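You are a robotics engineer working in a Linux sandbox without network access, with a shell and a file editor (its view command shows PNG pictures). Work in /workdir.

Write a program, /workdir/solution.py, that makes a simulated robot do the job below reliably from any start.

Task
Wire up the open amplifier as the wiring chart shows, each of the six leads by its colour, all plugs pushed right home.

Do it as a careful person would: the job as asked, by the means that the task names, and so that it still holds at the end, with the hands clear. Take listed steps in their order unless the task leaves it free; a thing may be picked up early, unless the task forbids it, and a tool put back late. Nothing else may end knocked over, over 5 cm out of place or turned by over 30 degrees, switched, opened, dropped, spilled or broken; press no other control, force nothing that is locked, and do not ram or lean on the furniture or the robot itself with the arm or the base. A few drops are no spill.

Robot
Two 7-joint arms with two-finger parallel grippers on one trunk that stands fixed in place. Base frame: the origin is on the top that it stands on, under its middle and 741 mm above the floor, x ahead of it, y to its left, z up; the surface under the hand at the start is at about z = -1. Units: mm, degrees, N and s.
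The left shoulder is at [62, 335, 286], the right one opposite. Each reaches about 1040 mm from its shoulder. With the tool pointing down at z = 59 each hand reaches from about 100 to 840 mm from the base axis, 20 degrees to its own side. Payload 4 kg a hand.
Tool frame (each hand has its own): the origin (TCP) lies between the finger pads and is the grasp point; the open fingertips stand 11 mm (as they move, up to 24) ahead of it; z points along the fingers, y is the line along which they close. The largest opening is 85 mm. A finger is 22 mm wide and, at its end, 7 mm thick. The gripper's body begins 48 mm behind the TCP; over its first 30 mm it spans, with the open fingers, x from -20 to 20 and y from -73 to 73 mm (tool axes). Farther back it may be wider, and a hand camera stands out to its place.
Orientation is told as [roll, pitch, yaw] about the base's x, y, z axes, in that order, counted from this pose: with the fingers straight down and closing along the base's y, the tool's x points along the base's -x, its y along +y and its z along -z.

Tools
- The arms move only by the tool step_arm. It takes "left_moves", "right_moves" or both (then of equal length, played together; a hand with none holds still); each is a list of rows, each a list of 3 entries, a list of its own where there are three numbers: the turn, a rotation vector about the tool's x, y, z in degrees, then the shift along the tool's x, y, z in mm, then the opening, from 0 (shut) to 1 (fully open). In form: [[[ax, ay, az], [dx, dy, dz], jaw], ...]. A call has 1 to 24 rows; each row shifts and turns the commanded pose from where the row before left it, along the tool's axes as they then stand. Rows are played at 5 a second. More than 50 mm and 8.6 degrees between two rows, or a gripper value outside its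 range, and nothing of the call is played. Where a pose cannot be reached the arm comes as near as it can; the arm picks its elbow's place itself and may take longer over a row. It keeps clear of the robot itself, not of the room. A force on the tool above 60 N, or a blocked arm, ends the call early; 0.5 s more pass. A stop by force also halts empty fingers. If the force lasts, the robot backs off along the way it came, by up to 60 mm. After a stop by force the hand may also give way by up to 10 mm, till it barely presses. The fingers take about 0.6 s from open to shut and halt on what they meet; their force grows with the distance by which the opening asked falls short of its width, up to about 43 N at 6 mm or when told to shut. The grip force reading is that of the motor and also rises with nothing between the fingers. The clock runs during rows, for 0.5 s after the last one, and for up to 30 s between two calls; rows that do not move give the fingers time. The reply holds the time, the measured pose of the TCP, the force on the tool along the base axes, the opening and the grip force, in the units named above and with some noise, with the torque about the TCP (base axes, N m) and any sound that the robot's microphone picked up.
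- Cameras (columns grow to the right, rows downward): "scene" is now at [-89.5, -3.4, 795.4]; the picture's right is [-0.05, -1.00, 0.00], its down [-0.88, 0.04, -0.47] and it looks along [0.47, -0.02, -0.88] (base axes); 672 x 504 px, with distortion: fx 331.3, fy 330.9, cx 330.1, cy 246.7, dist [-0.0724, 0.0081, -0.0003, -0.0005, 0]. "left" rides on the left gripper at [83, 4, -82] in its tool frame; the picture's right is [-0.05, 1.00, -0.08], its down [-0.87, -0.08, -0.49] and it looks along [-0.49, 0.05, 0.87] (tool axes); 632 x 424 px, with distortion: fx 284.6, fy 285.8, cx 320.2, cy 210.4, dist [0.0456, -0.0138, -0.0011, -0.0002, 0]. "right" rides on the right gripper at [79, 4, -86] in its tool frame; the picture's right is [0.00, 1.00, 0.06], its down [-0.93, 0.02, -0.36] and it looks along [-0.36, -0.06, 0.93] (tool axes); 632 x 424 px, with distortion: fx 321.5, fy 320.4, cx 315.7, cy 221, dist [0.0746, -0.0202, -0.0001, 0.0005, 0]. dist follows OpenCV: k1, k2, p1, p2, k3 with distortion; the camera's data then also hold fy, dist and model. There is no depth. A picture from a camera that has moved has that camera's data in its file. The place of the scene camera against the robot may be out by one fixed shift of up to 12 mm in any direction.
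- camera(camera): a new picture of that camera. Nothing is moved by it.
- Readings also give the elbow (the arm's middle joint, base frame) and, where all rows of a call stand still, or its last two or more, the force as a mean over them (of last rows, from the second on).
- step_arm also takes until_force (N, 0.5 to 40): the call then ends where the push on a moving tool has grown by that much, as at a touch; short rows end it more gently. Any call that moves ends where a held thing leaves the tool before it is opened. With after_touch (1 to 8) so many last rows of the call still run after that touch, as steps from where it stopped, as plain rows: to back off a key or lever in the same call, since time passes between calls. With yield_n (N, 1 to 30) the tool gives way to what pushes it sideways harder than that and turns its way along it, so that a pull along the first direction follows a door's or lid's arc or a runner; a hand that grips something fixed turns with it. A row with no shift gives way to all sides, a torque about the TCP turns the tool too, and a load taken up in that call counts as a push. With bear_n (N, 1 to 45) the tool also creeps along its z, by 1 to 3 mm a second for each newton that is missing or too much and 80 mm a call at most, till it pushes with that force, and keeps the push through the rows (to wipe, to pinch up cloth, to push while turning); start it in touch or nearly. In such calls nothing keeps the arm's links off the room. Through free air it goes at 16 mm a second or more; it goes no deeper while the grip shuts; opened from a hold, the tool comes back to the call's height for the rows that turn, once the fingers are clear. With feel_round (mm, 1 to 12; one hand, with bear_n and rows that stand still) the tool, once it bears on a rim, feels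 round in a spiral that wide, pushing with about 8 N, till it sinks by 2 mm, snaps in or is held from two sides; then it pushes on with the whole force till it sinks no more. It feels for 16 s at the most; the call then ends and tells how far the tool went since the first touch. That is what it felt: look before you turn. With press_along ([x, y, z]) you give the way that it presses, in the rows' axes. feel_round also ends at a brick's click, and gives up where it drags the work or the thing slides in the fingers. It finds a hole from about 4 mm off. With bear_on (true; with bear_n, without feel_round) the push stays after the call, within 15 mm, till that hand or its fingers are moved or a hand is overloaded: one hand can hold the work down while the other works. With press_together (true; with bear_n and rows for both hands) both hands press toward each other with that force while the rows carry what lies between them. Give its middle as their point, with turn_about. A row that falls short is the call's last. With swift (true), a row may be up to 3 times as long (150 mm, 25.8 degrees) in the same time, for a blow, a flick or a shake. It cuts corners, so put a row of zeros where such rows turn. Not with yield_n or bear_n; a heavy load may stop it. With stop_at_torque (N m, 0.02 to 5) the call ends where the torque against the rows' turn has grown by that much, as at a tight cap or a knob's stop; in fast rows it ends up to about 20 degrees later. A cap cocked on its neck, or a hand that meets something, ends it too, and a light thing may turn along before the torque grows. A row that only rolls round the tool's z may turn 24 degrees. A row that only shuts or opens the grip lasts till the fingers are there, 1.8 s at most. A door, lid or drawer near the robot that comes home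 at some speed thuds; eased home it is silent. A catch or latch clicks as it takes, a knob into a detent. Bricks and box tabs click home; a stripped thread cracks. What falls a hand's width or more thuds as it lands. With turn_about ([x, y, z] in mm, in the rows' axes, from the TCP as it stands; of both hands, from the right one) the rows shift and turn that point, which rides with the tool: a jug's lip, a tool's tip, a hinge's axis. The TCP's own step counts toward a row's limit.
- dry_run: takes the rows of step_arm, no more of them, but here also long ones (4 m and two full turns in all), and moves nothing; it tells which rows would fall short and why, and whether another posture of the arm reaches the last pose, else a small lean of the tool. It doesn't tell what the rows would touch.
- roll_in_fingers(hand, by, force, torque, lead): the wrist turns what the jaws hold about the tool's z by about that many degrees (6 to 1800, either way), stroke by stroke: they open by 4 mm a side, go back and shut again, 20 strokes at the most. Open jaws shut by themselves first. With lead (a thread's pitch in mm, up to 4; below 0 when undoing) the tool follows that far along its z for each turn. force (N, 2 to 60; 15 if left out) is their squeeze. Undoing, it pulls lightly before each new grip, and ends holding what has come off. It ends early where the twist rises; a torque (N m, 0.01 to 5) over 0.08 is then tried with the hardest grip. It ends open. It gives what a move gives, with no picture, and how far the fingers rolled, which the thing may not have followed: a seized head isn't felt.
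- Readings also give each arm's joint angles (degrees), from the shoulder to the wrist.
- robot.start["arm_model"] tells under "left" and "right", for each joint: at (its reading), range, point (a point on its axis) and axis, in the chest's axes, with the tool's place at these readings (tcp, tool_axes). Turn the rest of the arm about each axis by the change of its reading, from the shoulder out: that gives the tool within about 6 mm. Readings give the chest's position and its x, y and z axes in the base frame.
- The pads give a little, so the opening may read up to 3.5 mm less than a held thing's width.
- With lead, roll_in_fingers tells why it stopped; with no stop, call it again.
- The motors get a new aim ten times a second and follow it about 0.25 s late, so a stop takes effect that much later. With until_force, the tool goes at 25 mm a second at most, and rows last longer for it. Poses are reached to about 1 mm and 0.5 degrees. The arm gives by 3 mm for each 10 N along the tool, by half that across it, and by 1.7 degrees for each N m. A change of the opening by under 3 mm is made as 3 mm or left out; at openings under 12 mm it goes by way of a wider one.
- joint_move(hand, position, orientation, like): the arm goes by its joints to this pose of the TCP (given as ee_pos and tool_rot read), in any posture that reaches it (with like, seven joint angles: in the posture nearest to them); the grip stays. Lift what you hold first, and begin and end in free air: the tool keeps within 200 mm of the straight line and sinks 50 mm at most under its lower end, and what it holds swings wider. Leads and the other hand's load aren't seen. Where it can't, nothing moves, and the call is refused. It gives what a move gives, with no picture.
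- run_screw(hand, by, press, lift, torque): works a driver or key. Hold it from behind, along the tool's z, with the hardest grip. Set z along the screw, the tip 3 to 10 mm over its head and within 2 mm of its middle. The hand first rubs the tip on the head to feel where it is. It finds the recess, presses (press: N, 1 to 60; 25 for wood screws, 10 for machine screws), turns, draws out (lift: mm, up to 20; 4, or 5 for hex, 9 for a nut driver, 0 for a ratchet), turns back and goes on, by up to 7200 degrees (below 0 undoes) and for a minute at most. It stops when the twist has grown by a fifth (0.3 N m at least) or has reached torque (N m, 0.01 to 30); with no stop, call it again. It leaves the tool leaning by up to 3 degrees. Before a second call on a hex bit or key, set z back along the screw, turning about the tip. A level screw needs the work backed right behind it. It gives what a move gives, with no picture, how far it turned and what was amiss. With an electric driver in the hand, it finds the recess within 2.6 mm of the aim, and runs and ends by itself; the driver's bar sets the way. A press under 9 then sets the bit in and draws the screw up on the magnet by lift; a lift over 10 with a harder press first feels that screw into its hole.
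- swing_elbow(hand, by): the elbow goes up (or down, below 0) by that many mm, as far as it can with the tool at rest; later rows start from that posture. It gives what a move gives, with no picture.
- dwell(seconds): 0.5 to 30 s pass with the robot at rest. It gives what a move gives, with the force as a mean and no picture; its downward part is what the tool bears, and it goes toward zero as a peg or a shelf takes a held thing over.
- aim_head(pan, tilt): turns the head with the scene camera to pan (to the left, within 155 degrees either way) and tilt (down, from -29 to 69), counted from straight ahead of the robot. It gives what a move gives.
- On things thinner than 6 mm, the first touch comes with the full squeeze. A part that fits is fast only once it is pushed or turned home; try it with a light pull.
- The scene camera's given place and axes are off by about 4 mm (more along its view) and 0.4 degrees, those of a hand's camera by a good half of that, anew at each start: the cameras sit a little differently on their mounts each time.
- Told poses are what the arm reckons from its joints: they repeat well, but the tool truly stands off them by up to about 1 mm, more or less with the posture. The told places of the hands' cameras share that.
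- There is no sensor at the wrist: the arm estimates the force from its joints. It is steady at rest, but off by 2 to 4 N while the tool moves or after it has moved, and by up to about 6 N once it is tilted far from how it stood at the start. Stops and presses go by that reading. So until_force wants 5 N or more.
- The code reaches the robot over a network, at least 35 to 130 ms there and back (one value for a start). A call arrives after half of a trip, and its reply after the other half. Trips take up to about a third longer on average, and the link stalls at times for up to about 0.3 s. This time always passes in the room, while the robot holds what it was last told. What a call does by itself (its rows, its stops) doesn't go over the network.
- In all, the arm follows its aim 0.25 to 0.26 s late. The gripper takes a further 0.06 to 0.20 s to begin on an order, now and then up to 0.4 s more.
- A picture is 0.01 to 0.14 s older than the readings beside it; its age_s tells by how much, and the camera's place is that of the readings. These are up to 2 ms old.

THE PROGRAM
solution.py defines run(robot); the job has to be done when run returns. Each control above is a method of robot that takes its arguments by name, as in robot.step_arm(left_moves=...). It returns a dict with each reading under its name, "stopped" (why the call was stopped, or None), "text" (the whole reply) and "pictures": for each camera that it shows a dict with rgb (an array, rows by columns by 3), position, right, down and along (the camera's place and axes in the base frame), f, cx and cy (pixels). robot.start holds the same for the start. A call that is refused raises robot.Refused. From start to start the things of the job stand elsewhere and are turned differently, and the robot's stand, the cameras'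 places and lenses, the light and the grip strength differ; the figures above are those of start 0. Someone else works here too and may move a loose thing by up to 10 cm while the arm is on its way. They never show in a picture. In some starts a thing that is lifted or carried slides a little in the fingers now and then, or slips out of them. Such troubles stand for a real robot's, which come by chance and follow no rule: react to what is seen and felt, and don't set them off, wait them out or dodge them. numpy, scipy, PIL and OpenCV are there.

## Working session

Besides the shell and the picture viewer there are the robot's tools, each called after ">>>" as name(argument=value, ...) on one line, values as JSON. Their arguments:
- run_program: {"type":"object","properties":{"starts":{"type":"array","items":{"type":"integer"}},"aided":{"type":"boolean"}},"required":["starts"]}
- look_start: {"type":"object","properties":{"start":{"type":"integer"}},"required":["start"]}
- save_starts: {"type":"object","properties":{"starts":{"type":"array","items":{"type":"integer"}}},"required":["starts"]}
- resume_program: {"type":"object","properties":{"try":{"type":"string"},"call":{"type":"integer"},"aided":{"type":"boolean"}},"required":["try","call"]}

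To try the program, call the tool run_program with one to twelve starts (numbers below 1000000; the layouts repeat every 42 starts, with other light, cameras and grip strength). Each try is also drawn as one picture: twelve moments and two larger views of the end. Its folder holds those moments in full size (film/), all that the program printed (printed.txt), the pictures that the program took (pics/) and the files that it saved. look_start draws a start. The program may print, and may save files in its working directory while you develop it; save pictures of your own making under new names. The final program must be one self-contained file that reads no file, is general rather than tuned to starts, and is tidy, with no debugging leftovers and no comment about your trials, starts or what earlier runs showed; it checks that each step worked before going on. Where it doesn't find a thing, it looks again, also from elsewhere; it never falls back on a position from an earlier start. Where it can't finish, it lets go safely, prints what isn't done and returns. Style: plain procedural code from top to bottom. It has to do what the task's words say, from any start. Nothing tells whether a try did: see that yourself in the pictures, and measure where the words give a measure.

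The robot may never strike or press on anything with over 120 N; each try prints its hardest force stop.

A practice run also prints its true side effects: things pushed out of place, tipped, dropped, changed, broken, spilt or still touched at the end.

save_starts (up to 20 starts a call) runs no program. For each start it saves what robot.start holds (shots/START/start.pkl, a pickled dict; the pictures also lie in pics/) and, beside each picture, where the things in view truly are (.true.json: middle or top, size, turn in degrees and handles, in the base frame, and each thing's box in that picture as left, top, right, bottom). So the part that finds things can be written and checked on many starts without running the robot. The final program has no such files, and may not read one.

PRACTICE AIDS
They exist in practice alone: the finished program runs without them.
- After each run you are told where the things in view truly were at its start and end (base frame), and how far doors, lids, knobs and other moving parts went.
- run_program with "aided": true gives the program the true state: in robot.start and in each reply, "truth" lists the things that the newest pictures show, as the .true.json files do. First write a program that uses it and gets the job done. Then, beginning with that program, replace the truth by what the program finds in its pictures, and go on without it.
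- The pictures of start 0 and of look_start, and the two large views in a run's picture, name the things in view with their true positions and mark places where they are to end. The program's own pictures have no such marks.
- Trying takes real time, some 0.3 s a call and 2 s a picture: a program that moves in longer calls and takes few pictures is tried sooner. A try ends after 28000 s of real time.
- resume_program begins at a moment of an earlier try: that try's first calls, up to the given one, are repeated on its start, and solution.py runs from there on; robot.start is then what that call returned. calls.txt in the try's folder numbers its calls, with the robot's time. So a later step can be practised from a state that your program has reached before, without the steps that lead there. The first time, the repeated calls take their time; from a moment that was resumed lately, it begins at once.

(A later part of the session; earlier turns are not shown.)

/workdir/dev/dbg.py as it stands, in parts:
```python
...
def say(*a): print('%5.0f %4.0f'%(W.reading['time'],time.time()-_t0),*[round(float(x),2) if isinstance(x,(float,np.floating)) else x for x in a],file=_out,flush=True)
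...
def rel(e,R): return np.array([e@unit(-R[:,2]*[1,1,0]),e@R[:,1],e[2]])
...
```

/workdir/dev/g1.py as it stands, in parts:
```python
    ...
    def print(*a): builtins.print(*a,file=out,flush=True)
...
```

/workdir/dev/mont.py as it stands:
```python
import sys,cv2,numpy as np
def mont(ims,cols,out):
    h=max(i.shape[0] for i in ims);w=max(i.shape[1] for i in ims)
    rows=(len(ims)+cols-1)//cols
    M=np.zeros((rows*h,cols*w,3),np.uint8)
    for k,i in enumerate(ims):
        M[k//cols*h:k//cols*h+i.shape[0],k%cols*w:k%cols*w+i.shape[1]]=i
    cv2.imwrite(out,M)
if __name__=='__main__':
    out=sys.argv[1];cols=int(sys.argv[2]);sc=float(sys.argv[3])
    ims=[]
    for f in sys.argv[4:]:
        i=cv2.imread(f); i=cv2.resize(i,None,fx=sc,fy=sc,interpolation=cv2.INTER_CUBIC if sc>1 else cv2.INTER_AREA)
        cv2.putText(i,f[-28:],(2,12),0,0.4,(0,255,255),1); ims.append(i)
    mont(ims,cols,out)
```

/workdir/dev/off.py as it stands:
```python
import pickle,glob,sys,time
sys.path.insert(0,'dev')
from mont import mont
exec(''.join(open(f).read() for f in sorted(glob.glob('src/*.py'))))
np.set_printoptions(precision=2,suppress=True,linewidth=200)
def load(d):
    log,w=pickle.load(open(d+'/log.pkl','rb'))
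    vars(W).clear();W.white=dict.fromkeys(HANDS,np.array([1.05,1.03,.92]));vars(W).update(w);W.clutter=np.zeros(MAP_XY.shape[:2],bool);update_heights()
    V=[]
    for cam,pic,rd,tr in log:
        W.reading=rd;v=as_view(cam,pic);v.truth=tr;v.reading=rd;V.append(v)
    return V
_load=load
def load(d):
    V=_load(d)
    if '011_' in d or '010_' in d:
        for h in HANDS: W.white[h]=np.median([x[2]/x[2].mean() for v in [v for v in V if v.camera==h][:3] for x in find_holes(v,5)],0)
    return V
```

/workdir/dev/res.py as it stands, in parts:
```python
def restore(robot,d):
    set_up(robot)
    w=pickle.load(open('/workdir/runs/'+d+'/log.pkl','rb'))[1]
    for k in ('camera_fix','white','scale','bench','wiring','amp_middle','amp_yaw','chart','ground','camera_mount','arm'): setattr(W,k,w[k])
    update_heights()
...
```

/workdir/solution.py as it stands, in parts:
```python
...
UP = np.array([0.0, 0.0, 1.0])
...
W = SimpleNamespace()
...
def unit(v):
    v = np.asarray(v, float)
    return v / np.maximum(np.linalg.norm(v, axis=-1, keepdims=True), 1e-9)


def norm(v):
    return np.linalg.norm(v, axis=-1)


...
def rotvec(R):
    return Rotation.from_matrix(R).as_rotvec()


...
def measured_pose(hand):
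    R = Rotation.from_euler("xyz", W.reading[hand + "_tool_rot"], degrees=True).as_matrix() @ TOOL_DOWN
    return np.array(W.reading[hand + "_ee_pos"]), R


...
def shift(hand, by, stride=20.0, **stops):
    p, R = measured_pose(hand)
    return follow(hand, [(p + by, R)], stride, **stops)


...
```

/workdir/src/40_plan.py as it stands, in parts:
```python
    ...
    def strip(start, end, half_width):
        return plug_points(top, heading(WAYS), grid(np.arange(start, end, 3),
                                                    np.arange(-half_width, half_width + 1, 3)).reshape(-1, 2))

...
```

View /tmp/m.png

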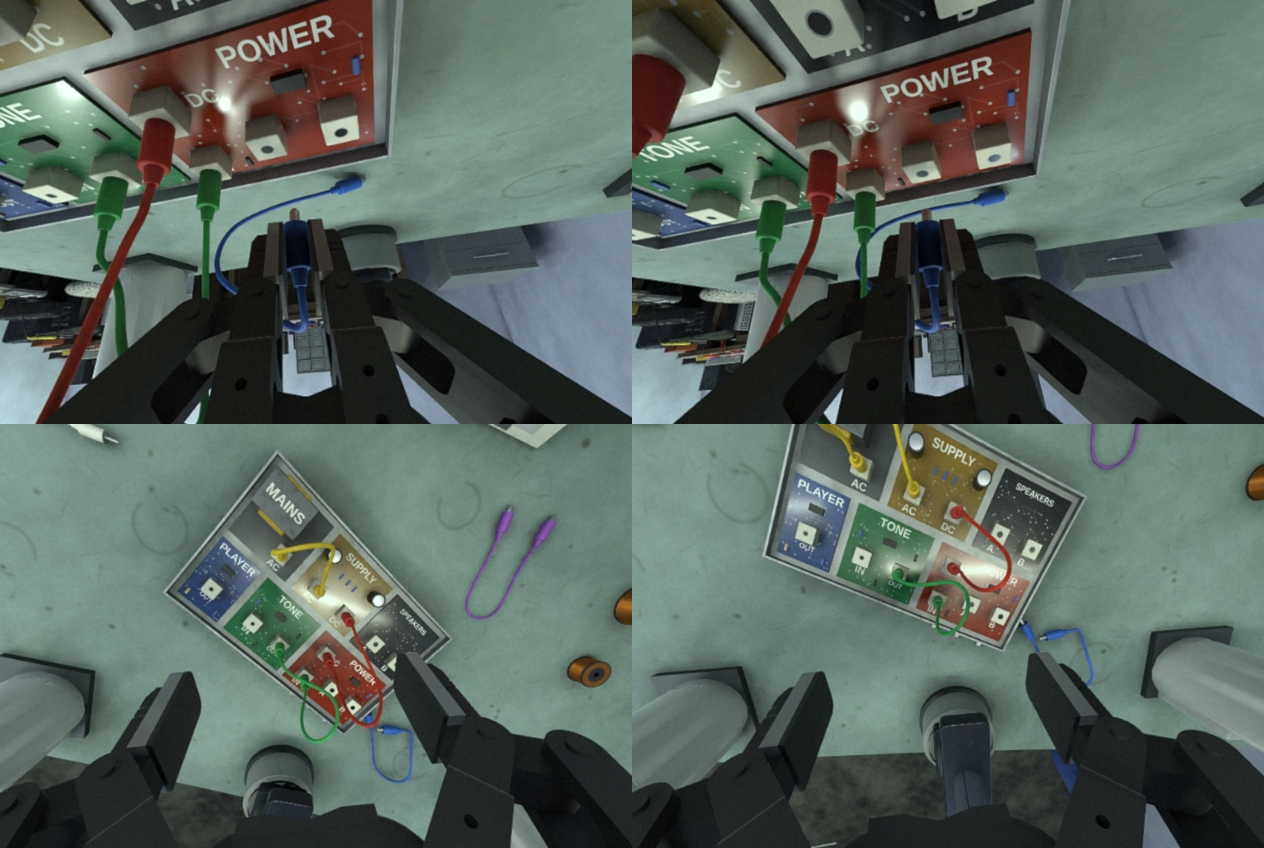

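```bash
cd /workdir && cat > dev/fails.py <<'EOF'
import sys,re
for d in sys.argv[1:]:
    L=open(d+'/log.txt').read().split('\n');print('==',d)
    for i,l in enumerate(L):
        if re.search(r'PUSH \d+ False',l):
            j=i-1
            while 'route' not in L[j]: j-=1
            blk=L[j:i]
            t=[x for x in blk if 'touch 16' in x];pr=[x for x in blk if 'probe' in x];rest=[x for x in blk if re.search('bear|touch 1[24]|take_st|pull_out|STOP',x)]
            c=lambda x:re.sub(r'\s+',' ',re.sub(r'\(\[[^\]]*, ([-\d.]+)\], (\d+)\)',r'z\1/\2',x[11:])).strip()
            print(l[:5],'s'+l.split()[3],'1st' if 'way (' in L[j] else '2nd',re.search(r'lean \d+',l)[0],'|',c(t[0])[9:] if t else '-','| n%d'%len(pr),c(pr[-1])[6:] if pr else '','|',' ; '.join(map(c,rest)))
EOF
python dev/fails.py runs/021_start4[2-9] runs/021_start5[012] | cut -c1-260
```

```text
== runs/021_start42
  157 s7 1st lean 40 | [-0.2 5.3 9.5] 3.8 z65.0/1 | n1 [-0.7 0.1 7.7] 3.2 z64.0/1 | bear 19 None peak 22.7 [-4. 0.2 -2.3] 6.2 z59.0/11
  355 s7 1st lean 45 | [-0.4 6. 9.8] 3.7 z65.0/2 | n1 [-0.5 0.5 8.1] 4.5 z64.0/2 | bear 19 None peak 23.5 [-5.8 0.3 -2. ] 8.0 z60.0/16
  429 s7 1st lean 50 | [-0.6 4.2 9.8] 2.9 z65.0/6 | n1 [-0.8 -0.1 8.2] 3.3 z63.0/7 | bear 19 None peak 23.6 [-5.5 0.2 -0.6] 7.0 z60.0/17
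  683 s3 1st lean 40 | [ 0.8 4.7 13.6] 3.0 z68.0/0 | n1 [ 0.4 -0.2 10.1] 2.0 z64.0/1 | bear 19 None peak 21.2 [-0.9 -0. 0.1] 7.2 z58.0/3
  891 s2 2nd lean 40 | - | n0  | 
 1338 s10 2nd lean 35 | [0.3 5.4 9.7] 3.8 z65.0/1 | n1 [-0.5 -0.9 8.4] 3.6 z64.0/2 | bear 19 None peak 21.6 [-2.6 0.4 -3.5] 8.7 z59.0/9
 1678 s1 2nd lean 45 | [ 0.2 5. 13.3] 2.5 z68.0/1 | n1 [-0. 0.2 10.4] 0.0 z65.0/1 | bear 19 None peak 19.4 [-1.2 -0.5 2.4] 6.3 z57.0/3 ; touch 14 [-10.8 -0.1 25.9] 3.3 z57.0/3 ; bear 50 None peak 55.6 [-10.5 -0.5 23.5] 16.0 z57.0/3 ; take_standing True 13.3 ; 
 2202 s2 2nd lean 35 | [ 0. 4.9 15.1] 3.0 z67.0/3 | n3 [-2.6 0.7 11.7] 0.3 z64.0/4 | bear 19 None peak 19.8 [-2.6 -0. 1.4] 2.1 z58.0/4
== runs/021_start43
== runs/021_start44
  302 s8 2nd lean 40 | [-0.4 5.1 7.8] 10.0 z61.0/6 | n3 [-3.2 -0.3 5.9] 4.1 z59.0/7 | bear 19 None peak 24.9 [-5.8 -0.3 0.3] 9.1 z55.0/11 ; touch 14 [-10.3 -0.3 25.7] 4.5 z55.0/12 ; STOP step_arm stopped in row 1 (right hand): the force on the tool passed its 
  521 s9 2nd lean 35 | - | n0  | 
  974 s10 1st lean 40 | [-0.4 4.7 8.9] 1.9 z61.0/1 | n1 [-1.2 -0.4 7.6] 2.6 z59.0/1 | bear 19 None peak 24.1 [-4.1 0.3 2.1] 8.0 z55.0/10
 1039 s10 1st lean 45 | [0.2 5. 6.2] 4.2 z61.0/1 | n0  | 
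 1100 s10 1st lean 50 | [0. 5.8 8.6] 3.9 z61.0/1 | n1 [ 0.1 -0.7 7.2] 3.0 z59.0/1 | bear 19 None peak 20.7 [ 2. -0.4 -4.1] 6.1 z55.0/6
 2083 s5 2nd lean 35 | [0.6 3.8 9.6] 5.7 z61.0/1 | n1 [-0.2 -0.6 8. ] 5.2 z59.0/1 | bear 19 None peak 24.5 [-2.7 -0.3 2. ] 9.0 z55.0/4 ; touch 14 [-8.1 -0.3 26.4] 4.4 z55.0/6 ; bear 50 None peak 54.7 [-9.1 -0.6 23.9] 17.0 z55.0/10 ; take_standing True 13.3 ; p
 2255 s5 2nd lean 35 | [0.2 4.2 6.4] 8.5 z61.0/1 | n0  | 
== runs/021_start45
 1193 s0 1st lean 50 | [-0.1 4.9 6.8] 0.2 z51.0/5 | n0  | pull_out True 12.3
== runs/021_start46
 1079 s6 2nd lean 35 | [0.8 4.6 8.8] 7.3 None | n1 [0.2 0. 7.6] 6.7 None | bear 19 None peak 25.4 [-0.6 0.1 -1.8] 10.2 None
== runs/021_start47
  259 s8 2nd lean 45 | [0.1 5. 9.1] 3.7 z66.0/1 | n1 [-0.2 -0.4 7.8] 3.4 z65.0/1 | bear 19 None peak 23.7 [-4.6 0.1 -0.6] 9.8 z60.0/11
  356 s8 2nd lean 40 | [0.4 4.3 8.8] 5.9 z66.0/1 | n1 [-0.7 0.1 7.5] 5.8 z65.0/1 | bear 19 None peak 25.6 [-3. 0.1 1.3] 13.0 z60.0/5 ; touch 14 [-10.1 0.2 28.8] 5.0 z60.0/7 ; bear 50 None peak 55.6 [-10.8 -0.4 24.4] 18.0 z60.0/11 ; take_standing True 13.7 ; pu
  429 s8 2nd lean 45 | [0.3 4.4 8.7] 9.3 z66.0/0 | n1 [ 0.1 -0.7 7.1] 4.8 z64.0/0 | bear 19 None peak 22.3 [-1.9 -0.2 -3.7] 9.1 z60.0/3
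  522 s8 2nd lean 50 | [-1.4 5.4 8.8] 11.2 z66.0/1 | n1 [-0.2 1. 7.2] 6.4 z65.0/1 | bear 19 None peak 25.7 [-5. 0.3 -2.1] 10.1 z60.0/12
  751 s7 1st lean 50 | [-1.7 3.7 12. ] 5.5 z65.0/21 | n1 [-1.9 -1.3 11.4] 7.5 z64.0/24 | pull_out True 13.9 ; bear 19 None peak 18.3 [-4.7 -1.5 -1.7] 8.0 z58.0/54
  898 s4 1st lean 40 | [-0.4 4.6 9.2] 7.1 z66.0/0 | n1 [-0.1 -0.3 7.4] 6.6 z64.0/0 | bear 19 None peak 25.5 [-1.4 -0.1 -3.4] 11.5 z58.0/3
 1092 s9 2nd lean 40 | [0.8 3.8 9.6] 5.4 z66.0/1 | n1 [-0.2 -0. 7.9] 3.8 z64.0/1 | bear 19 None peak 21.1 [-2.6 -0. -3. ] 8.4 z60.0/6
 1673 s0 2nd lean 40 | [-0. 5.3 13.3] 10.3 z68.0/1 | n1 [-0.5 -0.5 9.7] 5.5 z65.0/1 | bear 19 None peak 25.6 [-1.3 -0.1 1.2] 10.9 z58.0/2 ; touch 14 [-9.6 0.6 31.4] 9.3 z58.0/2 ; bear 50 None peak 61.4 [-9.1 0.3 24.6] 21.2 z58.0/3 ; take_standing True 13.7 ; p
 1830 s0 2nd lean 35 | [ 0.7 4.6 14.6] 10.2 z68.0/1 | n1 [ 0.4 -0.5 11.6] 7.8 z65.0/1 | bear 19 None peak 29.2 [ 0.4 -0.1 2.4] 13.3 z58.0/3 ; touch 14 [-8.5 -0.4 31.2] 6.1 z58.0/3 ; bear 50 None peak 60.6 [-7.6 0.3 25.5] 18.4 z58.0/3 ; take_standing True 13.7 
 1920 s0 2nd lean 35 | [ 0.9 4.4 13.8] 5.4 z68.0/0 | n1 [-0.2 0.2 10.9] 4.7 z65.0/1 | bear 19 None peak 26.4 [-1.1 0.5 -1.5] 8.4 z59.0/3
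 2223 s11 2nd lean 45 | [ 0.5 4.3 10.2] 5.1 None | n1 [0.4 0.3 8.6] 5.3 None | bear 19 None peak 22.9 [-2.3 -0.2 -3.2] 11.0 None
 2420 s7 1st lean 55 | [-0.3 4.8 9.2] 4.8 z66.0/1 | n1 [-0.3 0.2 7.6] 5.4 z65.0/0 | bear 19 None peak 24.6 [-2.7 0.3 2.2] 9.3 z60.0/7 ; touch 14 [-11. 1.6 28.9] 4.6 z60.0/8 ; bear 50 None peak 54.7 [-11.1 2.1 23.3] 15.2 z60.0/12 ; take_standing True 13.7 ; pul
 2471 s7 1st lean 40 | [0.7 6.2 5.4] 5.2 z66.0/1 | n0  | 
== runs/021_start48
  748 s9 2nd lean 45 | [0.6 5.4 7.4] 9.8 z51.0/4 | n1 [ 0.4 -0.5 5.8] 6.3 z50.0/4 | bear 19 None peak 25.0 [ 1.2 -0.5 -4.4] 9.9 z46.0/6
  897 s9 2nd lean 40 | [-0.9 5.4 2.5] 3.5 z46.0/1 | n0  | 
 1530 s1 1st lean 55 | [0.3 5.1 9.8] 9.1 z53.0/3 | n8 [ 5. -0.3 6.4] 1.2 z50.0/5 | bear 19 None peak 21.6 [ 6. 0.1 -3.2] 6.6 z41.0/4
 1607 s1 1st lean 50 | [-0.3 5. 8.1] 3.2 z53.0/7 | n0  | 
 1956 s11 1st lean 40 | [-0.5 5.3 9.8] 6.1 None | n3 [-3.2 -0.5 7.7] 5.5 None | bear 19 None peak 25.4 [-4.5 -0.4 -1.6] 8.8 None
 2458 s4 1st lean 55 | - | n0  | pull_out True 12.0
 2520 s4 1st lean 50 | - | n0  | 
== runs/021_start49
  577 s4 1st lean 50 | [-0.2 5.5 8.1] 5.3 z55.0/1 | n1 [0.1 0.4 7. ] 4.2 z53.0/1 | bear 19 None peak 23.0 [ 1.7 0. -5.3] 6.4 z49.0/5
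 1606 s0 2nd lean 50 | [ 0.1 4.7 12.9] 4.3 z57.0/2 | n1 [ 0.1 -0.4 10.3] 0.4 z55.0/2 | bear 19 None peak 18.7 [ 1.6 -0.7 -3.2] 4.3 z47.0/2
== runs/021_start50
 1115 s10 2nd lean 35 | [-0.8 4. 8.9] 6.6 z67.0/3 | n1 [-0.8 -0.2 6.8] 2.8 z65.0/3 | bear 19 None peak 22.9 [-1.8 -0.5 2.1] 7.9 z60.0/6 ; touch 14 [-7.4 -1.1 27.6] 2.7 z61.0/4 ; STOP step_arm stopped in row 1 (right hand): the force on the tool passed its limi
== runs/021_start51
  247 s8 2nd lean 45 | [-0.2 4.4 8.9] 5.4 z58.0/2 | n1 [-0.2 -0.6 7.7] 3.9 z56.0/2 | bear 19 None peak 23.4 [-3.5 -0.3 -0.8] 9.7 z52.0/10
 1242 s11 1st lean 35 | [-0.3 4.5 8.9] 5.7 None | n1 [ 0.1 -0.5 6.6] 4.2 None | bear 19 None peak 24.1 [-1.7 -0. 0.6] 7.1 None ; touch 14 [-8.8 -0.1 24.7] 2.2 None ; bear 50 None peak 53.3 [-9.4 -0.2 22.2] 16.7 None ; take_standing True 12.8 ; pull_out True 12
 1306 s11 1st lean 35 | [0.1 5.6 7.8] 6.8 None | n1 [1. 0. 7.] 8.4 None | bear 19 None peak 24.9 [ 0.3 -0.3 -3.5] 11.0 None
 1417 s11 1st lean 55 | - | n0  | 
== runs/021_start52
  488 s2 1st lean 50 | [-0.5 4.6 12.5] 8.5 z62.0/9 | n3 [-4. 0.4 10.9] 2.7 z60.0/10 | bear 19 None peak 22.3 [-4.1 -0.2 6.9] 9.3 z57.0/9 ; touch 14 [-13.9 -0.7 14.4] 0.8 z30.0/90 ; take_standing False 0.0
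  578 s2 1st lean 45 | [-0.4 5.4 13.1] 8.9 z62.0/0 | n1 [-0.4 0.4 10.5] 0.9 z59.0/1 | bear 19 None peak 22.8 [-1.6 -0.1 2.8] 7.5 z52.0/3 ; touch 14 [-11.1 -0.4 26.7] 1.5 z52.0/3 ; bear 50 None peak 52.3 [-11.5 -0.9 24.5] 13.9 z52.0/3 ; take_standing True 13.2 
  883 s3 2nd lean 35 | [-0.4 5.9 13.8] 6.9 z62.0/4 | n1 [-0.4 0.4 11.4] 2.9 z60.0/4 | bear 19 None peak 22.0 [-0.3 0.3 3.9] 9.0 z52.0/3 ; touch 14 [-9.1 0.3 26.8] 4.3 z52.0/3 ; bear 50 None peak 57.1 [-7.8 0.9 24.3] 14.7 z52.0/4 ; take_standing True 12.8 ; pul
```

```bash
cd /workdir && cat > dev/snaps.py <<'EOF'
import sys,re
for d in sys.argv[1:]:
    L=open(d+'/log.txt').read().split('\n');S={}
    for i,l in enumerate(L):
        m=re.search(r'PUSH (\d+) (\w+)',l)
        if m:
            j=i-1
            while 'route' not in L[j]: j-=1
            b=[re.search(r'bear (\d+) (\S+) peak (\S+)',x) for x in L[j:i] if 'bear' in x]
            if b:
                b=b[-1];S.setdefault(int(m[1]),[]).append(('g' if int(b[1])<30 else 'S')+('%.0f'%float(b[2]) if b[2]!='None' else 'x')+'/%.0f'%float(b[3])+('' if 'way (' in L[j] else "'"))
    print(d[-7:],'  '.join('%d:%s'%(k,','.join(v)) for k,v in sorted(S.items())))
EOF
python dev/snaps.py runs/021_start4[2-9] runs/021_start5[012]
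```

```text
start42 0:g6/9  1:Sx/56',g13/27'  2:g10/17,gx/20'  3:gx/21,g12/16,g10/16  5:g11/22  6:g12/22'  7:gx/23,gx/24,gx/24,g6/18  8:g8/14'  10:gx/22',g10/17'  11:g9/18
start43 0:g12/13'  1:g12/14  2:g8/7  3:g7/11'  4:S22/30  5:g10/18  6:g14/23'  7:g13/20  8:g8/16'  9:g2/17'  10:g7/13'  11:g8/17
start44 0:g8/11'  1:g10/14  2:g14/17  3:g11/18'  4:g8/17  5:Sx/55',S33/42'  6:g6/14'  7:g9/18,g14/24  8:Sx/49',g12/18'  9:g11/13'  10:gx/24,gx/21,g9/12  11:g4/13
start45 0:g14/16',g11/22'  1:g9/15,g8/15  2:g12/18'  3:g8/12,g9/14  4:g6/11  5:g9/19  6:g7/12'  7:g6/13  8:g5/8'  9:g10/16'  10:g6/12'  11:g10/16
start46 0:g9/13'  1:g15/22  2:g11/19'  3:g14/24  4:g10/17  5:g11/19  6:gx/25',g7/14'  7:g7/16  8:g11/18'  9:g9/15'  10:g7/16'  11:g6/15
start47 0:Sx/61',Sx/61',gx/26',S14/27'  1:g11/20  2:g15/23'  3:g7/10  4:gx/26,g10/17  5:g6/14  6:g10/18  7:g11/19,g12/19,g11/18,gx/18,Sx/55  8:gx/24',Sx/56',gx/22',gx/26'  9:gx/21',g13/26'  10:g11/20'  11:gx/23',g11/20'
start48 0:g11/17'  1:gx/22,g13/20  2:g14/24,S44/54  3:g13/24'  4:g14/23,g12/22,g15/23,g16/27  5:g9/19'  6:g15/27'  7:g13/24  8:g12/23'  9:gx/25'  10:g12/19  11:gx/25,g11/20,g10/22
start49 0:gx/19',S17/26'  1:g14/19  2:g10/14'  3:g13/20  4:gx/23,g11/23  5:g8/17,g10/18'  6:g12/20'  7:g10/16  8:g9/11'  9:g11/18'  10:S6/14  11:g6/10
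start50 0:g9/13'  1:g13/17  2:g8/12  3:g14/17'  4:g12/22  5:g10/23  6:g8/16,g10/19  8:g7/14,g7/13,g8/16,g9/12,g8/12,g7/14,g7/14,g8/16  9:g9/18'  10:Sx/50',g6/14'  11:g8/13'
start51 0:S11/18'  1:S18/24  2:g14/20  3:g8/13'  4:g4/8,g6/11,g3/14  5:g6/16'  6:g11/17  7:g11/17  8:gx/23',g13/18'  9:g7/22'  10:g12/20  11:Sx/53,gx/25,g19/24'
start52 0:g12/20  1:g9/11'  2:gx/22,Sx/52,g8/15  3:Sx/57',g12/18'  4:g5/12  5:g6/16  6:g6/12  7:g18/25'  8:g13/19  9:g6/11'  10:g10/17'  11:g10/17'
```

```bash
cd /workdir && cat dev/res.py dev/x3.py; grep -v "refine" runs/021_start42/log.txt | cut -c1-190 | sed -n 1,16p; sed -n 52,72p runs/021_start42/calls.txt; python - <<'EOF'
exec(open('dev/off.py').read())
V=load('runs/021_start42')
print([t for t in V[19].truth if 'yellow plug' in t['name']])
EOF
```

```text
def restore(robot,d):
    set_up(robot)
    w=pickle.load(open('/workdir/runs/'+d+'/log.pkl','rb'))[1]
    for k in ('camera_fix','white','scale','bench','wiring','amp_middle','amp_yaw','chart','ground','camera_mount','arm'): setattr(W,k,w[k])
    update_heights()
_su=set_up
def set_up(robot):
    st=dict(robot.start)
    if 'arm_model' not in st or any(h not in st.get('pictures',{}) for h in HANDS):
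        s0=pickle.load(open('/workdir/shots/0/start.pkl','rb'))
        class F: start=s0
        _su(F);W.robot=robot
        order(robot.dwell,seconds=0.5)
    else: _su(robot)

def _run(robot):
    restore(robot,'017_start6');h='right';W.gap[h]=0;_truth['c']='yellow'
    face=np.array([3.6,0,33.8]);R=seated_pose(7,np.radians(-80),55.)[1]
    def T(s):
        p,Q=measured_pose(h);f=p+Q@face;t=max((t for t in W.reading['truth'] if t['name']=='yellow plug'),key=lambda t:norm(t['centre']-f))
        say(s,f[2]-W.bench,(t['centre']-f)[:2],t['centre'][2]-W.bench,t['tilt'])
    def go(x,y,z,stride=30.): follow(h,[(np.array([x,y,z+W.bench])-R@face,R)],stride);T('at %d %d'%(x,y))
    shift(h,260*UP,30.);go(190,230,300)
    for z in (240,210,180,150): go(190,230,z)
    take('scene')
    for z in (125,105,90,75,60):
        go(190,200,z)
        for y in (130,60,-10,-60): go(190,y,z)
        take('scene');go(190,60,260);go(190,230,260);go(190,230,200)
   86   74 study True [356.9  37.7] -4.53 -1.22 1.025 [array([-0.1, -0.5, -5.8]), array([0.7, 1.1, 2.8])] {'white': 6, 'yellow': 2, 'red': 1, 'green': 2, 'blue': 2, 'purple': 2}
   86   75   pick ('right', '[186. 142.   5.] h-142 t0 s1.75', 'lean 40 gap 22 cost 12.6 onward 7.0 sock 7')
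  108   93 find yellow True #15 ['[181. 139.   5.] h-140 t0 s1.79', '[190. 174.   5.] h-92 t0 s1.70'] [([190.0, 173.0, 5.0], 90), ([180.0, 138.0, 5.0], 90)]
  108   98   pick ('right', '[181. 139.   5.] h-140 t0 s1.79', 'lean 40 gap 22 cost 9.6 onward 7.2 sock 7')
  126  111   take_up [ 8.1 -0.  32.7] back 19.3 gap 13.3 34.1 tip z 1.35 ([179.0, 139.0, 5.0], 90) call 44
  126  114   route sock 7 side -160 way (96, 184) [ 76.  46.  -0. 121. 113.  44.  16.] 7.4 rank 1/5
  138  132     sight #17 [ 0.3  1.2 -0. ] [7, 8]
  139  136     sight #18 [ 0.5  1.2 -0. ] [0, 7, 8]
  144  142     touch 16 [-0.2  5.3  9.5] 3.8 ([391.0, 129.0, 65.0], 1)
  147  148     probe [-0.7  0.1  7.7] 3.2 ([393.0, 124.0, 64.0], 1)
  157  162     bear 19 None peak 22.7 [-4.   0.2 -2.3] 6.2 ([395.0, 124.0, 59.0], 11)
  157  162   PUSH 7 False right probes 1 shoulder 0 lean 40.0 tip 1.35 err (array([1.9, 0.7, 5. ]), 1, 11) call 69
  161  169   STAND ASIDE [433.7 301.1  41.4]
  178  187 find yellow True #22 ['[429. 295.   8.] h-126 t13 s1.80', '[470. 296.   5.] h123 t0 s1.78'] [([429.0, 295.0, 8.0], 77), ([470.0, 297.0, 5.0], 90)]
  178  190   pick ('right', '[470. 296.   5.] h123 t0 s1.78', 'lean 35 gap 22 cost 11.8 onward 10.3 sock 7')
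  195  202   take_up [ 9.7  0.  31.4] back 19.3 gap 13.3 34.1 tip z 1.24 ([469.0, 297.0, 5.0], 90) call 90
52 143.3 s step_arm
53 144.1 s step_arm
54 144.9 s step_arm
55 145.7 s step_arm
56 146.5 s step_arm
57 147.3 s step_arm
58 148.1 s step_arm
59 148.9 s step_arm
60 149.7 s step_arm
61 150.5 s step_arm
62 151.3 s step_arm
63 152.1 s step_arm
64 153.0 s step_arm
65 153.8 s step_arm
66 154.6 s step_arm
67 155.4 s step_arm
68 156.2 s step_arm
69 157.0 s step_arm
70 160.8 s step_arm
71 162.4 s step_arm
72 162.5 s dry_run
[{'name': 'yellow plug', 'centre': [429.0, 295.0, 8.0], 'size': [13.0, 13.0, 43.0], 'yaw': -91.0, 'tilt': 77, 'foot_top_z': [-5.0, 20.0]}, {'name': 'yellow plug', 'centre': [470.0, 297.0, 5.0], 'size': [13.0, 13.0, 43.0], 'yaw': -147.0, 'tilt': 90, 'foot_top_z': [-2.0, 13.0]}]
```

```bash
cd /workdir && cat > dev/xa.py <<'EOF'

def begin(robot,d,h,c,gap=0):
    restore(robot,d);W.gap[h]=gap;_truth['c']=c
    p0,R0=measured_pose(h);X.update(h=h,p0=p0,R0=R0,tw=unit(-R0[:,2]*[1,1,0]),y=R0[:,1])
X={}
def T(s=''):
    h=X['h'];p,R=measured_pose(h);R0=X['R0']
    f=p+R@[6,0,25]-X['p0']-R0@[6,0,25]
    t=min((t for t in W.reading['truth'] if t['name']==_truth['c']+' plug'),key=lambda t:norm(t['centre']-p))
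    say(s,rel(f,R0),'rot',rel(np.degrees(rotvec(R@R0.T)),R0),'F',rel(np.array(W.reading[h+'_contact_force']),R0),t['centre'],t['tilt'])
EOF
cat > dev/x4.py <<'EOF'
def _run(robot):
    begin(robot,'021_start42','right','yellow');h=X['h'];T()
    for i in range(14):
        shift(h,-1.2*UP+(X['p0']-measured_pose(h)[0])*[.6,.6,0]);T(i)
        if 'snap' in W.sounds: break
EOF
cat src/*.py dev/dbg.py dev/res.py dev/xa.py dev/x4.py > solution.py
```

```text
(no output)
```

>>> resume_program(try="021_start42", call=57, aided=true)

```text
start 42: the program ran to its end; ended at 160 s after 15 calls; force stops 0; side effects: wa yellow b is still touched; picture: runs/022_start42/film.png
truly, at the start (base frame, mm): yellow lead middle [219.0, 217.0, 2.0]; yellow plug middle [190.0, 173.0, 5.0], turned 163.0 degrees; yellow plug middle [180.0, 138.0, 5.0], turned -49.0 degrees; red lead middle [103.0, -96.0, 1.0]; red plug middle [110.0, -8.0, 5.0], turned 142.0 degrees; red plug middle [99.0, -64.0, 5.0], turned -132.0 degrees; white lead middle [355.0, 295.0, 2.0]; white plug middle [391.0, 230.0, 5.0], turned 87.0 degrees; white plug middle [429.0, 251.0, 5.0], turned -138.0 degrees; green lead middle [308.0, -272.0, 2.0]; green plug middle [271.0, -236.0, 5.0], turned -37.0 degrees; green plug middle [341.0, -173.0, 5.0], turned 20.0 degrees; blue lead middle [500.0, 327.0, 2.0]; blue plug middle [449.0, 311.0, 5.0], turned -180.0 degrees; blue plug middle [476.0, 232.0, 5.0], turned 138.0 degrees; purple lead middle [379.0, -297.0, 2.0]
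truly, at the end (base frame, mm): yellow lead middle [441.0, 182.0, 53.0]; yellow plug middle [415.0, 286.0, 8.0], turned 41.0 degrees; yellow plug middle [394.0, 124.0, 59.0], turned -156.0 degrees; red lead middle [103.0, -96.0, 1.0]; red plug middle [110.0, -8.0, 5.0], turned 142.0 degrees; red plug middle [99.0, -64.0, 5.0], turned -132.0 degrees; white lead middle [371.0, 308.0, 1.0]; white plug middle [391.0, 230.0, 5.0], turned 39.0 degrees; white plug middle [428.0, 251.0, 5.0], turned -149.0 degrees; green plug middle [271.0, -236.0, 5.0], turned -37.0 degrees; blue lead middle [500.0, 327.0, 2.0]; blue plug middle [449.0, 311.0, 5.0], turned -180.0 degrees; blue plug middle [476.0, 232.0, 5.0], turned 138.0 degrees; open amplifier middle [352.0, 39.0, 31.0], turned -95.0 degrees; wiring chart middle [617.0, 25.0, 136.0], turned -93.0 degrees
```

```bash
cd /workdir && cat $(ls -d runs/*/ | tail -1)log.txt | cut -c12-
```

```text
 [-0. -0.  0.] rot [0. 0. 0.] F [0.6 1.5 2.9] [393.0, 124.0, 64.0] 1
0 [0.1 0.1 0. ] rot [-0.1 -0.1 -0. ] F [1.4 1.  5.2] [393.0, 124.0, 64.0] 1
1 [-0.1  0.   0. ] rot [-0.1 -0.1  0.1] F [3.4 1.  7.6] [394.0, 124.0, 64.0] 2
2 [-0.1  0.  -0. ] rot [-0.2 -0.3  0.1] F [2.1 1.5 8.3] [393.0, 124.0, 64.0] 1
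3 [-0.4  0.1 -0.1] rot [-0.1 -0.4 -0. ] F [ 3.1  0.2 10.3] [394.0, 124.0, 64.0] 2
4 [-1.   0.3 -0.2] rot [-0.2 -0.5 -0.1] F [ 3.4 -0.1 11.4] [394.0, 124.0, 64.0] 3
5 [-0.3 -0.2 -3.3] rot [-0.1 -0.4 -0. ] F [0.8 0.5 8.9] [393.0, 124.0, 61.0] 4
6 [-0.3 -0.1 -3.7] rot [-0.1 -0.5 -0. ] F [ 1.6 -0.6 11.7] [393.0, 124.0, 60.0] 4
7 [-0.3 -0.2 -3.8] rot [-0.1 -0.5 -0.1] F [ 1.9 -0.7 12.3] [393.0, 124.0, 60.0] 4
8 [-0.7 -0.2 -3.9] rot [-0.1 -0.6 -0.1] F [ 1.9 -1.  13.7] [394.0, 124.0, 60.0] 5
9 [-1.2 -0.  -4.4] rot [-0.2 -0.8 -0.3] F [ 0.9 -1.2 15. ] [394.0, 124.0, 60.0] 6
10 [-1.2  0.1 -4.6] rot [-0.3 -1.  -0.2] F [ 0.9 -0.3 16.7] [394.0, 124.0, 59.0] 6
11 [-1.2  0.1 -4.7] rot [-0.4 -1.2 -0.2] F [ 0.2 -0.7 18.1] [394.0, 124.0, 59.0] 6
12 [-1.1  0.2 -4.7] rot [-0.4 -1.3 -0.2] F [ 0.7 -1.  19.9] [394.0, 124.0, 59.0] 6
13 [-1.1  0.3 -5.1] rot [-0.4 -1.5 -0.2] F [-0.1 -1.2 20.8] [394.0, 124.0, 59.0] 5
END {}
```

```bash
cd /workdir && cat > dev/x4.py <<'EOF'
def _run(robot):
    begin(robot,'021_start42','right','yellow');h=X['h'];T()
    for i in range(9):
        shift(h,-1.2*UP+(X['p0']-measured_pose(h)[0])*[.6,.6,0])
    T()
    for i in range(12):
        shift(h,0.7*X['tw']);T(i)
        if 'snap' in W.sounds: break
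EOF
cat src/*.py dev/dbg.py dev/res.py dev/xa.py dev/x4.py > solution.py
```

```text
(no output)
```

>>> resume_program(try="021_start42", call=57, aided=true)

```text
start 42: the program ran to its end; ended at 166 s after 22 calls; force stops 0; side effects: wa yellow b is still touched; picture: runs/023_start42/film.png
truly, at the start (base frame, mm): yellow lead middle [219.0, 217.0, 2.0]; yellow plug middle [190.0, 173.0, 5.0], turned 163.0 degrees; yellow plug middle [180.0, 138.0, 5.0], turned -49.0 degrees; red lead middle [103.0, -96.0, 1.0]; red plug middle [110.0, -8.0, 5.0], turned 142.0 degrees; red plug middle [99.0, -64.0, 5.0], turned -132.0 degrees; white lead middle [355.0, 295.0, 2.0]; white plug middle [391.0, 230.0, 5.0], turned 87.0 degrees; white plug middle [429.0, 251.0, 5.0], turned -138.0 degrees; green lead middle [308.0, -272.0, 2.0]; green plug middle [271.0, -236.0, 5.0], turned -37.0 degrees; green plug middle [341.0, -173.0, 5.0], turned 20.0 degrees; blue lead middle [500.0, 327.0, 2.0]; blue plug middle [449.0, 311.0, 5.0], turned -180.0 degrees; blue plug middle [476.0, 232.0, 5.0], turned 138.0 degrees; purple lead middle [379.0, -297.0, 2.0]
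truly, at the end (base frame, mm): yellow lead middle [437.0, 179.0, 58.0]; yellow plug middle [418.0, 283.0, 8.0], turned 56.0 degrees; yellow plug middle [391.0, 123.0, 59.0], turned -155.0 degrees; red lead middle [103.0, -96.0, 1.0]; red plug middle [110.0, -8.0, 5.0], turned 142.0 degrees; red plug middle [99.0, -64.0, 5.0], turned -132.0 degrees; white lead middle [371.0, 308.0, 1.0]; white plug middle [391.0, 230.0, 5.0], turned 39.0 degrees; white plug middle [428.0, 250.0, 5.0], turned -149.0 degrees; green lead middle [308.0, -272.0, 2.0]; green plug middle [271.0, -236.0, 5.0], turned -37.0 degrees; green plug middle [341.0, -173.0, 5.0], turned 20.0 degrees; blue lead middle [500.0, 327.0, 2.0]; blue plug middle [449.0, 311.0, 5.0], turned -180.0 degrees; blue plug middle [476.0, 232.0, 5.0], turned 138.0 degrees; purple lead middle [379.0, -297.0, 2.0]
```

```bash
cd /workdir && cat $(ls -d runs/*/ | tail -1)log.txt | cut -c12-
```

```text
 [-0. -0.  0.] rot [0. 0. 0.] F [0.6 1.5 2.9] [393.0, 124.0, 64.0] 1
 [-0.7 -0.2 -4. ] rot [-0.1 -0.6 -0.1] F [ 1.6 -0.8 13.6] [394.0, 124.0, 60.0] 5
0 [-0.6 -0.1 -4.1] rot [-0.1 -0.7 -0.1] F [ 0.6 -1.  13.6] [394.0, 124.0, 60.0] 5
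1 [-0.6 -0.2 -4.1] rot [-0.3 -0.8 -0.1] F [-0.3  0.3 13.5] [394.0, 124.0, 60.0] 5
2 [-0.6 -0.2 -4.2] rot [-0.3 -0.9 -0.2] F [-1.9  0.3 12.8] [394.0, 124.0, 60.0] 5
3 [-0.1 -0.1 -4.3] rot [-0.3 -1.  -0.2] F [-2.8 -0.1 12.3] [393.0, 123.0, 60.0] 4
4 [ 0.2 -0.2 -4.3] rot [-0.3 -1.  -0.2] F [-2.9  0.1 12.4] [393.0, 123.0, 60.0] 3
5 [ 0.7  0.1 -4.4] rot [-0.3 -1.  -0.2] F [-2.9  0.1 12.2] [393.0, 123.0, 60.0] 2
6 [ 0.9  0.2 -4.5] rot [-0.3 -1.  -0.2] F [-3.3  0.2 12. ] [393.0, 123.0, 60.0] 2
7 [ 2.   0.  -4.5] rot [-0.3 -1.  -0.2] F [-3.3 -0.3 11.8] [392.0, 123.0, 60.0] 1
8 [ 2.3  0.  -4.7] rot [-0.3 -0.9 -0.2] F [-3.7  0.  10.3] [391.0, 123.0, 60.0] 2
9 [ 2.5 -0.  -4.7] rot [-0.3 -0.9 -0.2] F [-4.1  0.2 10.1] [391.0, 123.0, 60.0] 2
10 [ 3.3 -0.  -5. ] rot [-0.3 -0.9 -0.2] F [-4.4  0.2 10. ] [391.0, 123.0, 59.0] 4
11 [ 3.6 -0.  -5. ] rot [-0.3 -1.  -0.2] F [-5.8  0.   9.6] [391.0, 123.0, 59.0] 5
END {}
```

```bash
cd /workdir && cat > dev/x4.py <<'EOF'
def _run(robot):
    begin(robot,'021_start42','right','yellow');h=X['h'];T()
    for i in range(9):
        shift(h,-1.2*UP+(X['p0']-measured_pose(h)[0])*[.6,.6,0])
    T()
    for i in range(8):
        shift(h,0.7*X['tw'])
    T();p1=measured_pose(h)[0]
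    for i in range(14):
        shift(h,-1.2*UP+(p1-measured_pose(h)[0])*[.6,.6,0]);T(i)
        if 'snap' in W.sounds: break
EOF
cat src/*.py dev/dbg.py dev/res.py dev/xa.py dev/x4.py > solution.py
```

```text
(no output)
```

>>> resume_program(try="021_start42", call=57, aided=true)

```text
start 42: the program ran to its end; ended at 165 s after 21 calls; force stops 0; side effects: wa yellow b is still touched; picture: runs/024_start42/film.png
truly, at the start (base frame, mm): yellow lead middle [219.0, 217.0, 2.0]; yellow plug middle [190.0, 173.0, 5.0], turned 163.0 degrees; yellow plug middle [180.0, 138.0, 5.0], turned -49.0 degrees; red lead middle [103.0, -96.0, 1.0]; red plug middle [110.0, -8.0, 5.0], turned 142.0 degrees; red plug middle [99.0, -64.0, 5.0], turned -132.0 degrees; white lead middle [355.0, 295.0, 2.0]; white plug middle [391.0, 230.0, 5.0], turned 87.0 degrees; white plug middle [429.0, 251.0, 5.0], turned -138.0 degrees; green lead middle [308.0, -272.0, 2.0]; green plug middle [271.0, -236.0, 5.0], turned -37.0 degrees; green plug middle [341.0, -173.0, 5.0], turned 20.0 degrees; blue lead middle [500.0, 327.0, 2.0]; blue plug middle [449.0, 311.0, 5.0], turned -180.0 degrees; blue plug middle [476.0, 232.0, 5.0], turned 138.0 degrees; purple lead middle [379.0, -297.0, 2.0]
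truly, at the end (base frame, mm): yellow lead middle [437.0, 181.0, 56.0]; yellow plug middle [415.0, 286.0, 8.0], turned 42.0 degrees; yellow plug middle [391.0, 123.0, 57.0], turned -156.0 degrees; red lead middle [103.0, -96.0, 1.0]; red plug middle [110.0, -8.0, 5.0], turned 142.0 degrees; red plug middle [99.0, -64.0, 5.0], turned -132.0 degrees; white lead middle [371.0, 308.0, 1.0]; white plug middle [391.0, 230.0, 5.0], turned 39.0 degrees; white plug middle [428.0, 251.0, 5.0], turned -149.0 degrees; green lead middle [308.0, -272.0, 2.0]; green plug middle [271.0, -236.0, 5.0], turned -37.0 degrees; green plug middle [341.0, -173.0, 5.0], turned 20.0 degrees; blue lead middle [500.0, 327.0, 2.0]; blue plug middle [449.0, 311.0, 5.0], turned -180.0 degrees; blue plug middle [476.0, 232.0, 5.0], turned 138.0 degrees; purple lead middle [379.0, -297.0, 2.0]
```

```bash
cd /workdir && cat $(ls -d runs/*/ | tail -1)log.txt | cut -c12-
```

```text
 [-0. -0.  0.] rot [0. 0. 0.] F [0.6 1.5 2.9] [393.0, 124.0, 64.0] 1
 [-0.6 -0.1 -4. ] rot [-0.1 -0.6 -0.1] F [ 1.5 -1.  13.7] [394.0, 124.0, 60.0] 5
 [ 2.   0.  -4.6] rot [-0.2 -1.  -0.3] F [-3.6  0.2 11. ] [392.0, 123.0, 60.0] 1
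0 [ 2.4 -0.  -4.7] rot [-0.3 -0.9 -0.2] F [-2.6  0.4 12.1] [391.0, 123.0, 60.0] 2
1 [ 2.3 -0.  -4.7] rot [-0.3 -1.  -0.1] F [-2.2  0.2 13.9] [391.0, 123.0, 59.0] 2
  heard snap
2 [ 2.8 -0.2 -7.7] rot [-0.2 -0.9 -0.2] F [-2.4  0.4 11.6] [391.0, 123.0, 57.0] 3
END {}
```

```bash
cd /workdir && cat > dev/t14.py <<'EOF'
import sys,re,numpy as np
np.set_printoptions(precision=1,suppress=True,linewidth=200)
num=lambda s:np.array([float(x) for x in re.findall(r'-?\d+\.?\d*',s)])
rows=[]
for d in sys.argv[1:]:
    L=open(d+'/log.txt').read().split('\n');A=[]
    for i,l in enumerate(L):
        if 'INSPECT' in l and np.abs(num(l.split('[')[-1])).max()>0: A.append(None)
        m=re.search(r'PUSH (\d+) (\w+) (\w+)',l)
        if m:
            j=i-1
            while 'route' not in L[j]: j-=1
            blk=L[j:i];side=np.radians(float(re.search(r'side (-?\d+)',L[j])[1]))
            t=[num(x[11:]) for x in blk if 'touch 16' in x];pr=[num(x[11:]) for x in blk if 'probe' in x];b=[x for x in blk if 'bear 1' in x]
            if t and len(pr)==1 and len(pr[0])==8 and b:
                A.append(dict(s=int(m[1]),ok='None peak' not in b[0],hand=m[3],side=side,t=t[0][1:],p=pr[0],b=num(b[0].split('peak')[1]),lean=float(re.search(r'lean (\d+)',l)[1]),first='way (' in L[j],time=l[:5]))
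    seg=0
    for a in A:
        if a is None: seg+=1
        else: a['seg']=seg
    A=[a for a in A if a]
    for a in A:
        fin=[b['b'][5:7] for b in A if b['s']==a['s'] and b['ok'] and b['seg']==a['seg']]
        if fin:
            e=a['p'][4:6]-np.mean(fin,0);tw=np.array([np.cos(a['side']),np.sin(a['side'])])
            rows.append([a['s']<4,a['ok'],a['first'],a['lean'],e@tw,e@[-tw[1],tw[0]],a['p'][0],a['p'][1],a['p'][7],a['t'][2]-a['p'][2],a['p'][3]-a['t'][3],a['b'][0],a['b'][1],a['b'][8]])
R=np.array(rows,float);np.save('/tmp/R.npy',R)
print('cols: e_tw e_y hand_tw hand_y tilt sink dF peak end_tw endtilt')
for jack in (0,1):
  for ok in (1,0):
    r=R[(R[:,0]==jack)&(R[:,1]==ok)];print('jack',jack,'ok',ok,len(r),r[:,4:].mean(0),r[:,4:].std(0))
for lean in (35,40,45,50,55):
    r=R[R[:,3]==lean];print(lean,len(r),'ok %.2f'%r[:,1].mean(),'inhand',(r[:,4]-r[:,6]).mean().round(2),(r[:,4]-r[:,6]).std().round(2),'end',r[r[:,1]==1,12].mean().round(2))
print(R[(R[:,0]==0)&(R[:,1]==0)][:,2:])
EOF
python dev/t14.py runs/021_start4[2-9] runs/021_start5[012]
```

```text
cols: e_tw e_y hand_tw hand_y tilt sink dF peak end_tw endtilt
jack 0 ok 1 73 [-0.2 -0.  -0.1 -0.   2.5  1.7 -1.5 17.1 -0.1  2.6] [ 0.6  0.5  0.4  0.4 10.4  0.5  2.   4.   0.7 10.4]
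jack 0 ok 0 13 [-0.8  0.3 -0.5 -0.3  3.5  1.5 -0.4 22.7 -2.7 12.3] [ 0.7  0.8  0.5  0.5  6.2  0.4  1.4  1.8  2.3 12.7]
jack 1 ok 1 41 [-0.2 -0.  -0.1 -0.1  1.2  3.1 -3.7 16.5  0.2  0.9] [0.4 0.5 0.4 0.3 0.8 0.4 1.9 4.2 0.5 0.6]
jack 1 ok 0 4 [-0.7  0.3 -0.2  0.   1.5  2.9 -3.9 22.8 -0.5  3.2] [0.4 0.2 0.4 0.4 1.5 0.4 2.6 1.4 1.  0.4]
35 23 ok 0.87 inhand -0.11 0.86 end -0.01
40 23 ok 0.78 inhand -0.13 0.65 end -0.17
45 27 ok 0.89 inhand -0.23 0.71 end 0.13
50 16 ok 0.75 inhand -0.05 0.74 end 0.04
55 42 ok 0.95 inhand -0.09 0.5 end 0.04
[[ 1.  40.  -0.3 -0.9 -0.7  0.1  1.   1.8 -0.6 22.7 -4.  11. ]
 [ 1.  45.  -0.5 -0.9 -0.5  0.5  2.   1.7  0.8 23.5 -5.8 16. ]
 [ 1.  50.  -1.4 -0.1 -0.8 -0.1  7.   1.6  0.4 23.6 -5.5 17. ]
 [ 0.  35.  -1.7  1.  -0.5 -0.9  2.   1.3 -0.2 21.6 -2.6  9. ]
 [ 1.  40.  -1.4  0.3 -1.2 -0.4  1.   1.3  0.7 24.1 -4.1 10. ]
 [ 1.  50.   1.   1.   0.1 -0.7  1.   1.4 -0.9 20.7  2.   6. ]
 [ 1.  50.  -1.4  2.  -1.9 -1.3 24.   0.6  2.  18.3 -4.7 54. ]
 [ 1.  40.  -1.3 -0.6 -0.1 -0.3  0.   1.8 -0.5 25.5 -1.4  3. ]
 [ 0.  40.  -0.9  0.5 -0.2 -0.   1.   1.7 -1.6 21.1 -2.6  6. ]
 [ 1.  55.  -0.3  0.7 -0.3  0.2  0.   1.6  0.6 24.6 -2.7  7. ]
 [ 1.  50.   0.   0.   0.1  0.4  1.   1.1 -1.1 23.   1.7  5. ]
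 [ 0.  35.  -1.   0.2 -0.8 -0.2  3.   2.1 -3.8 22.9 -1.8  6. ]
 [ 0.  45.  -1.   0.2 -0.2 -0.6  2.   1.2 -1.5 23.4 -3.5 10. ]]
```

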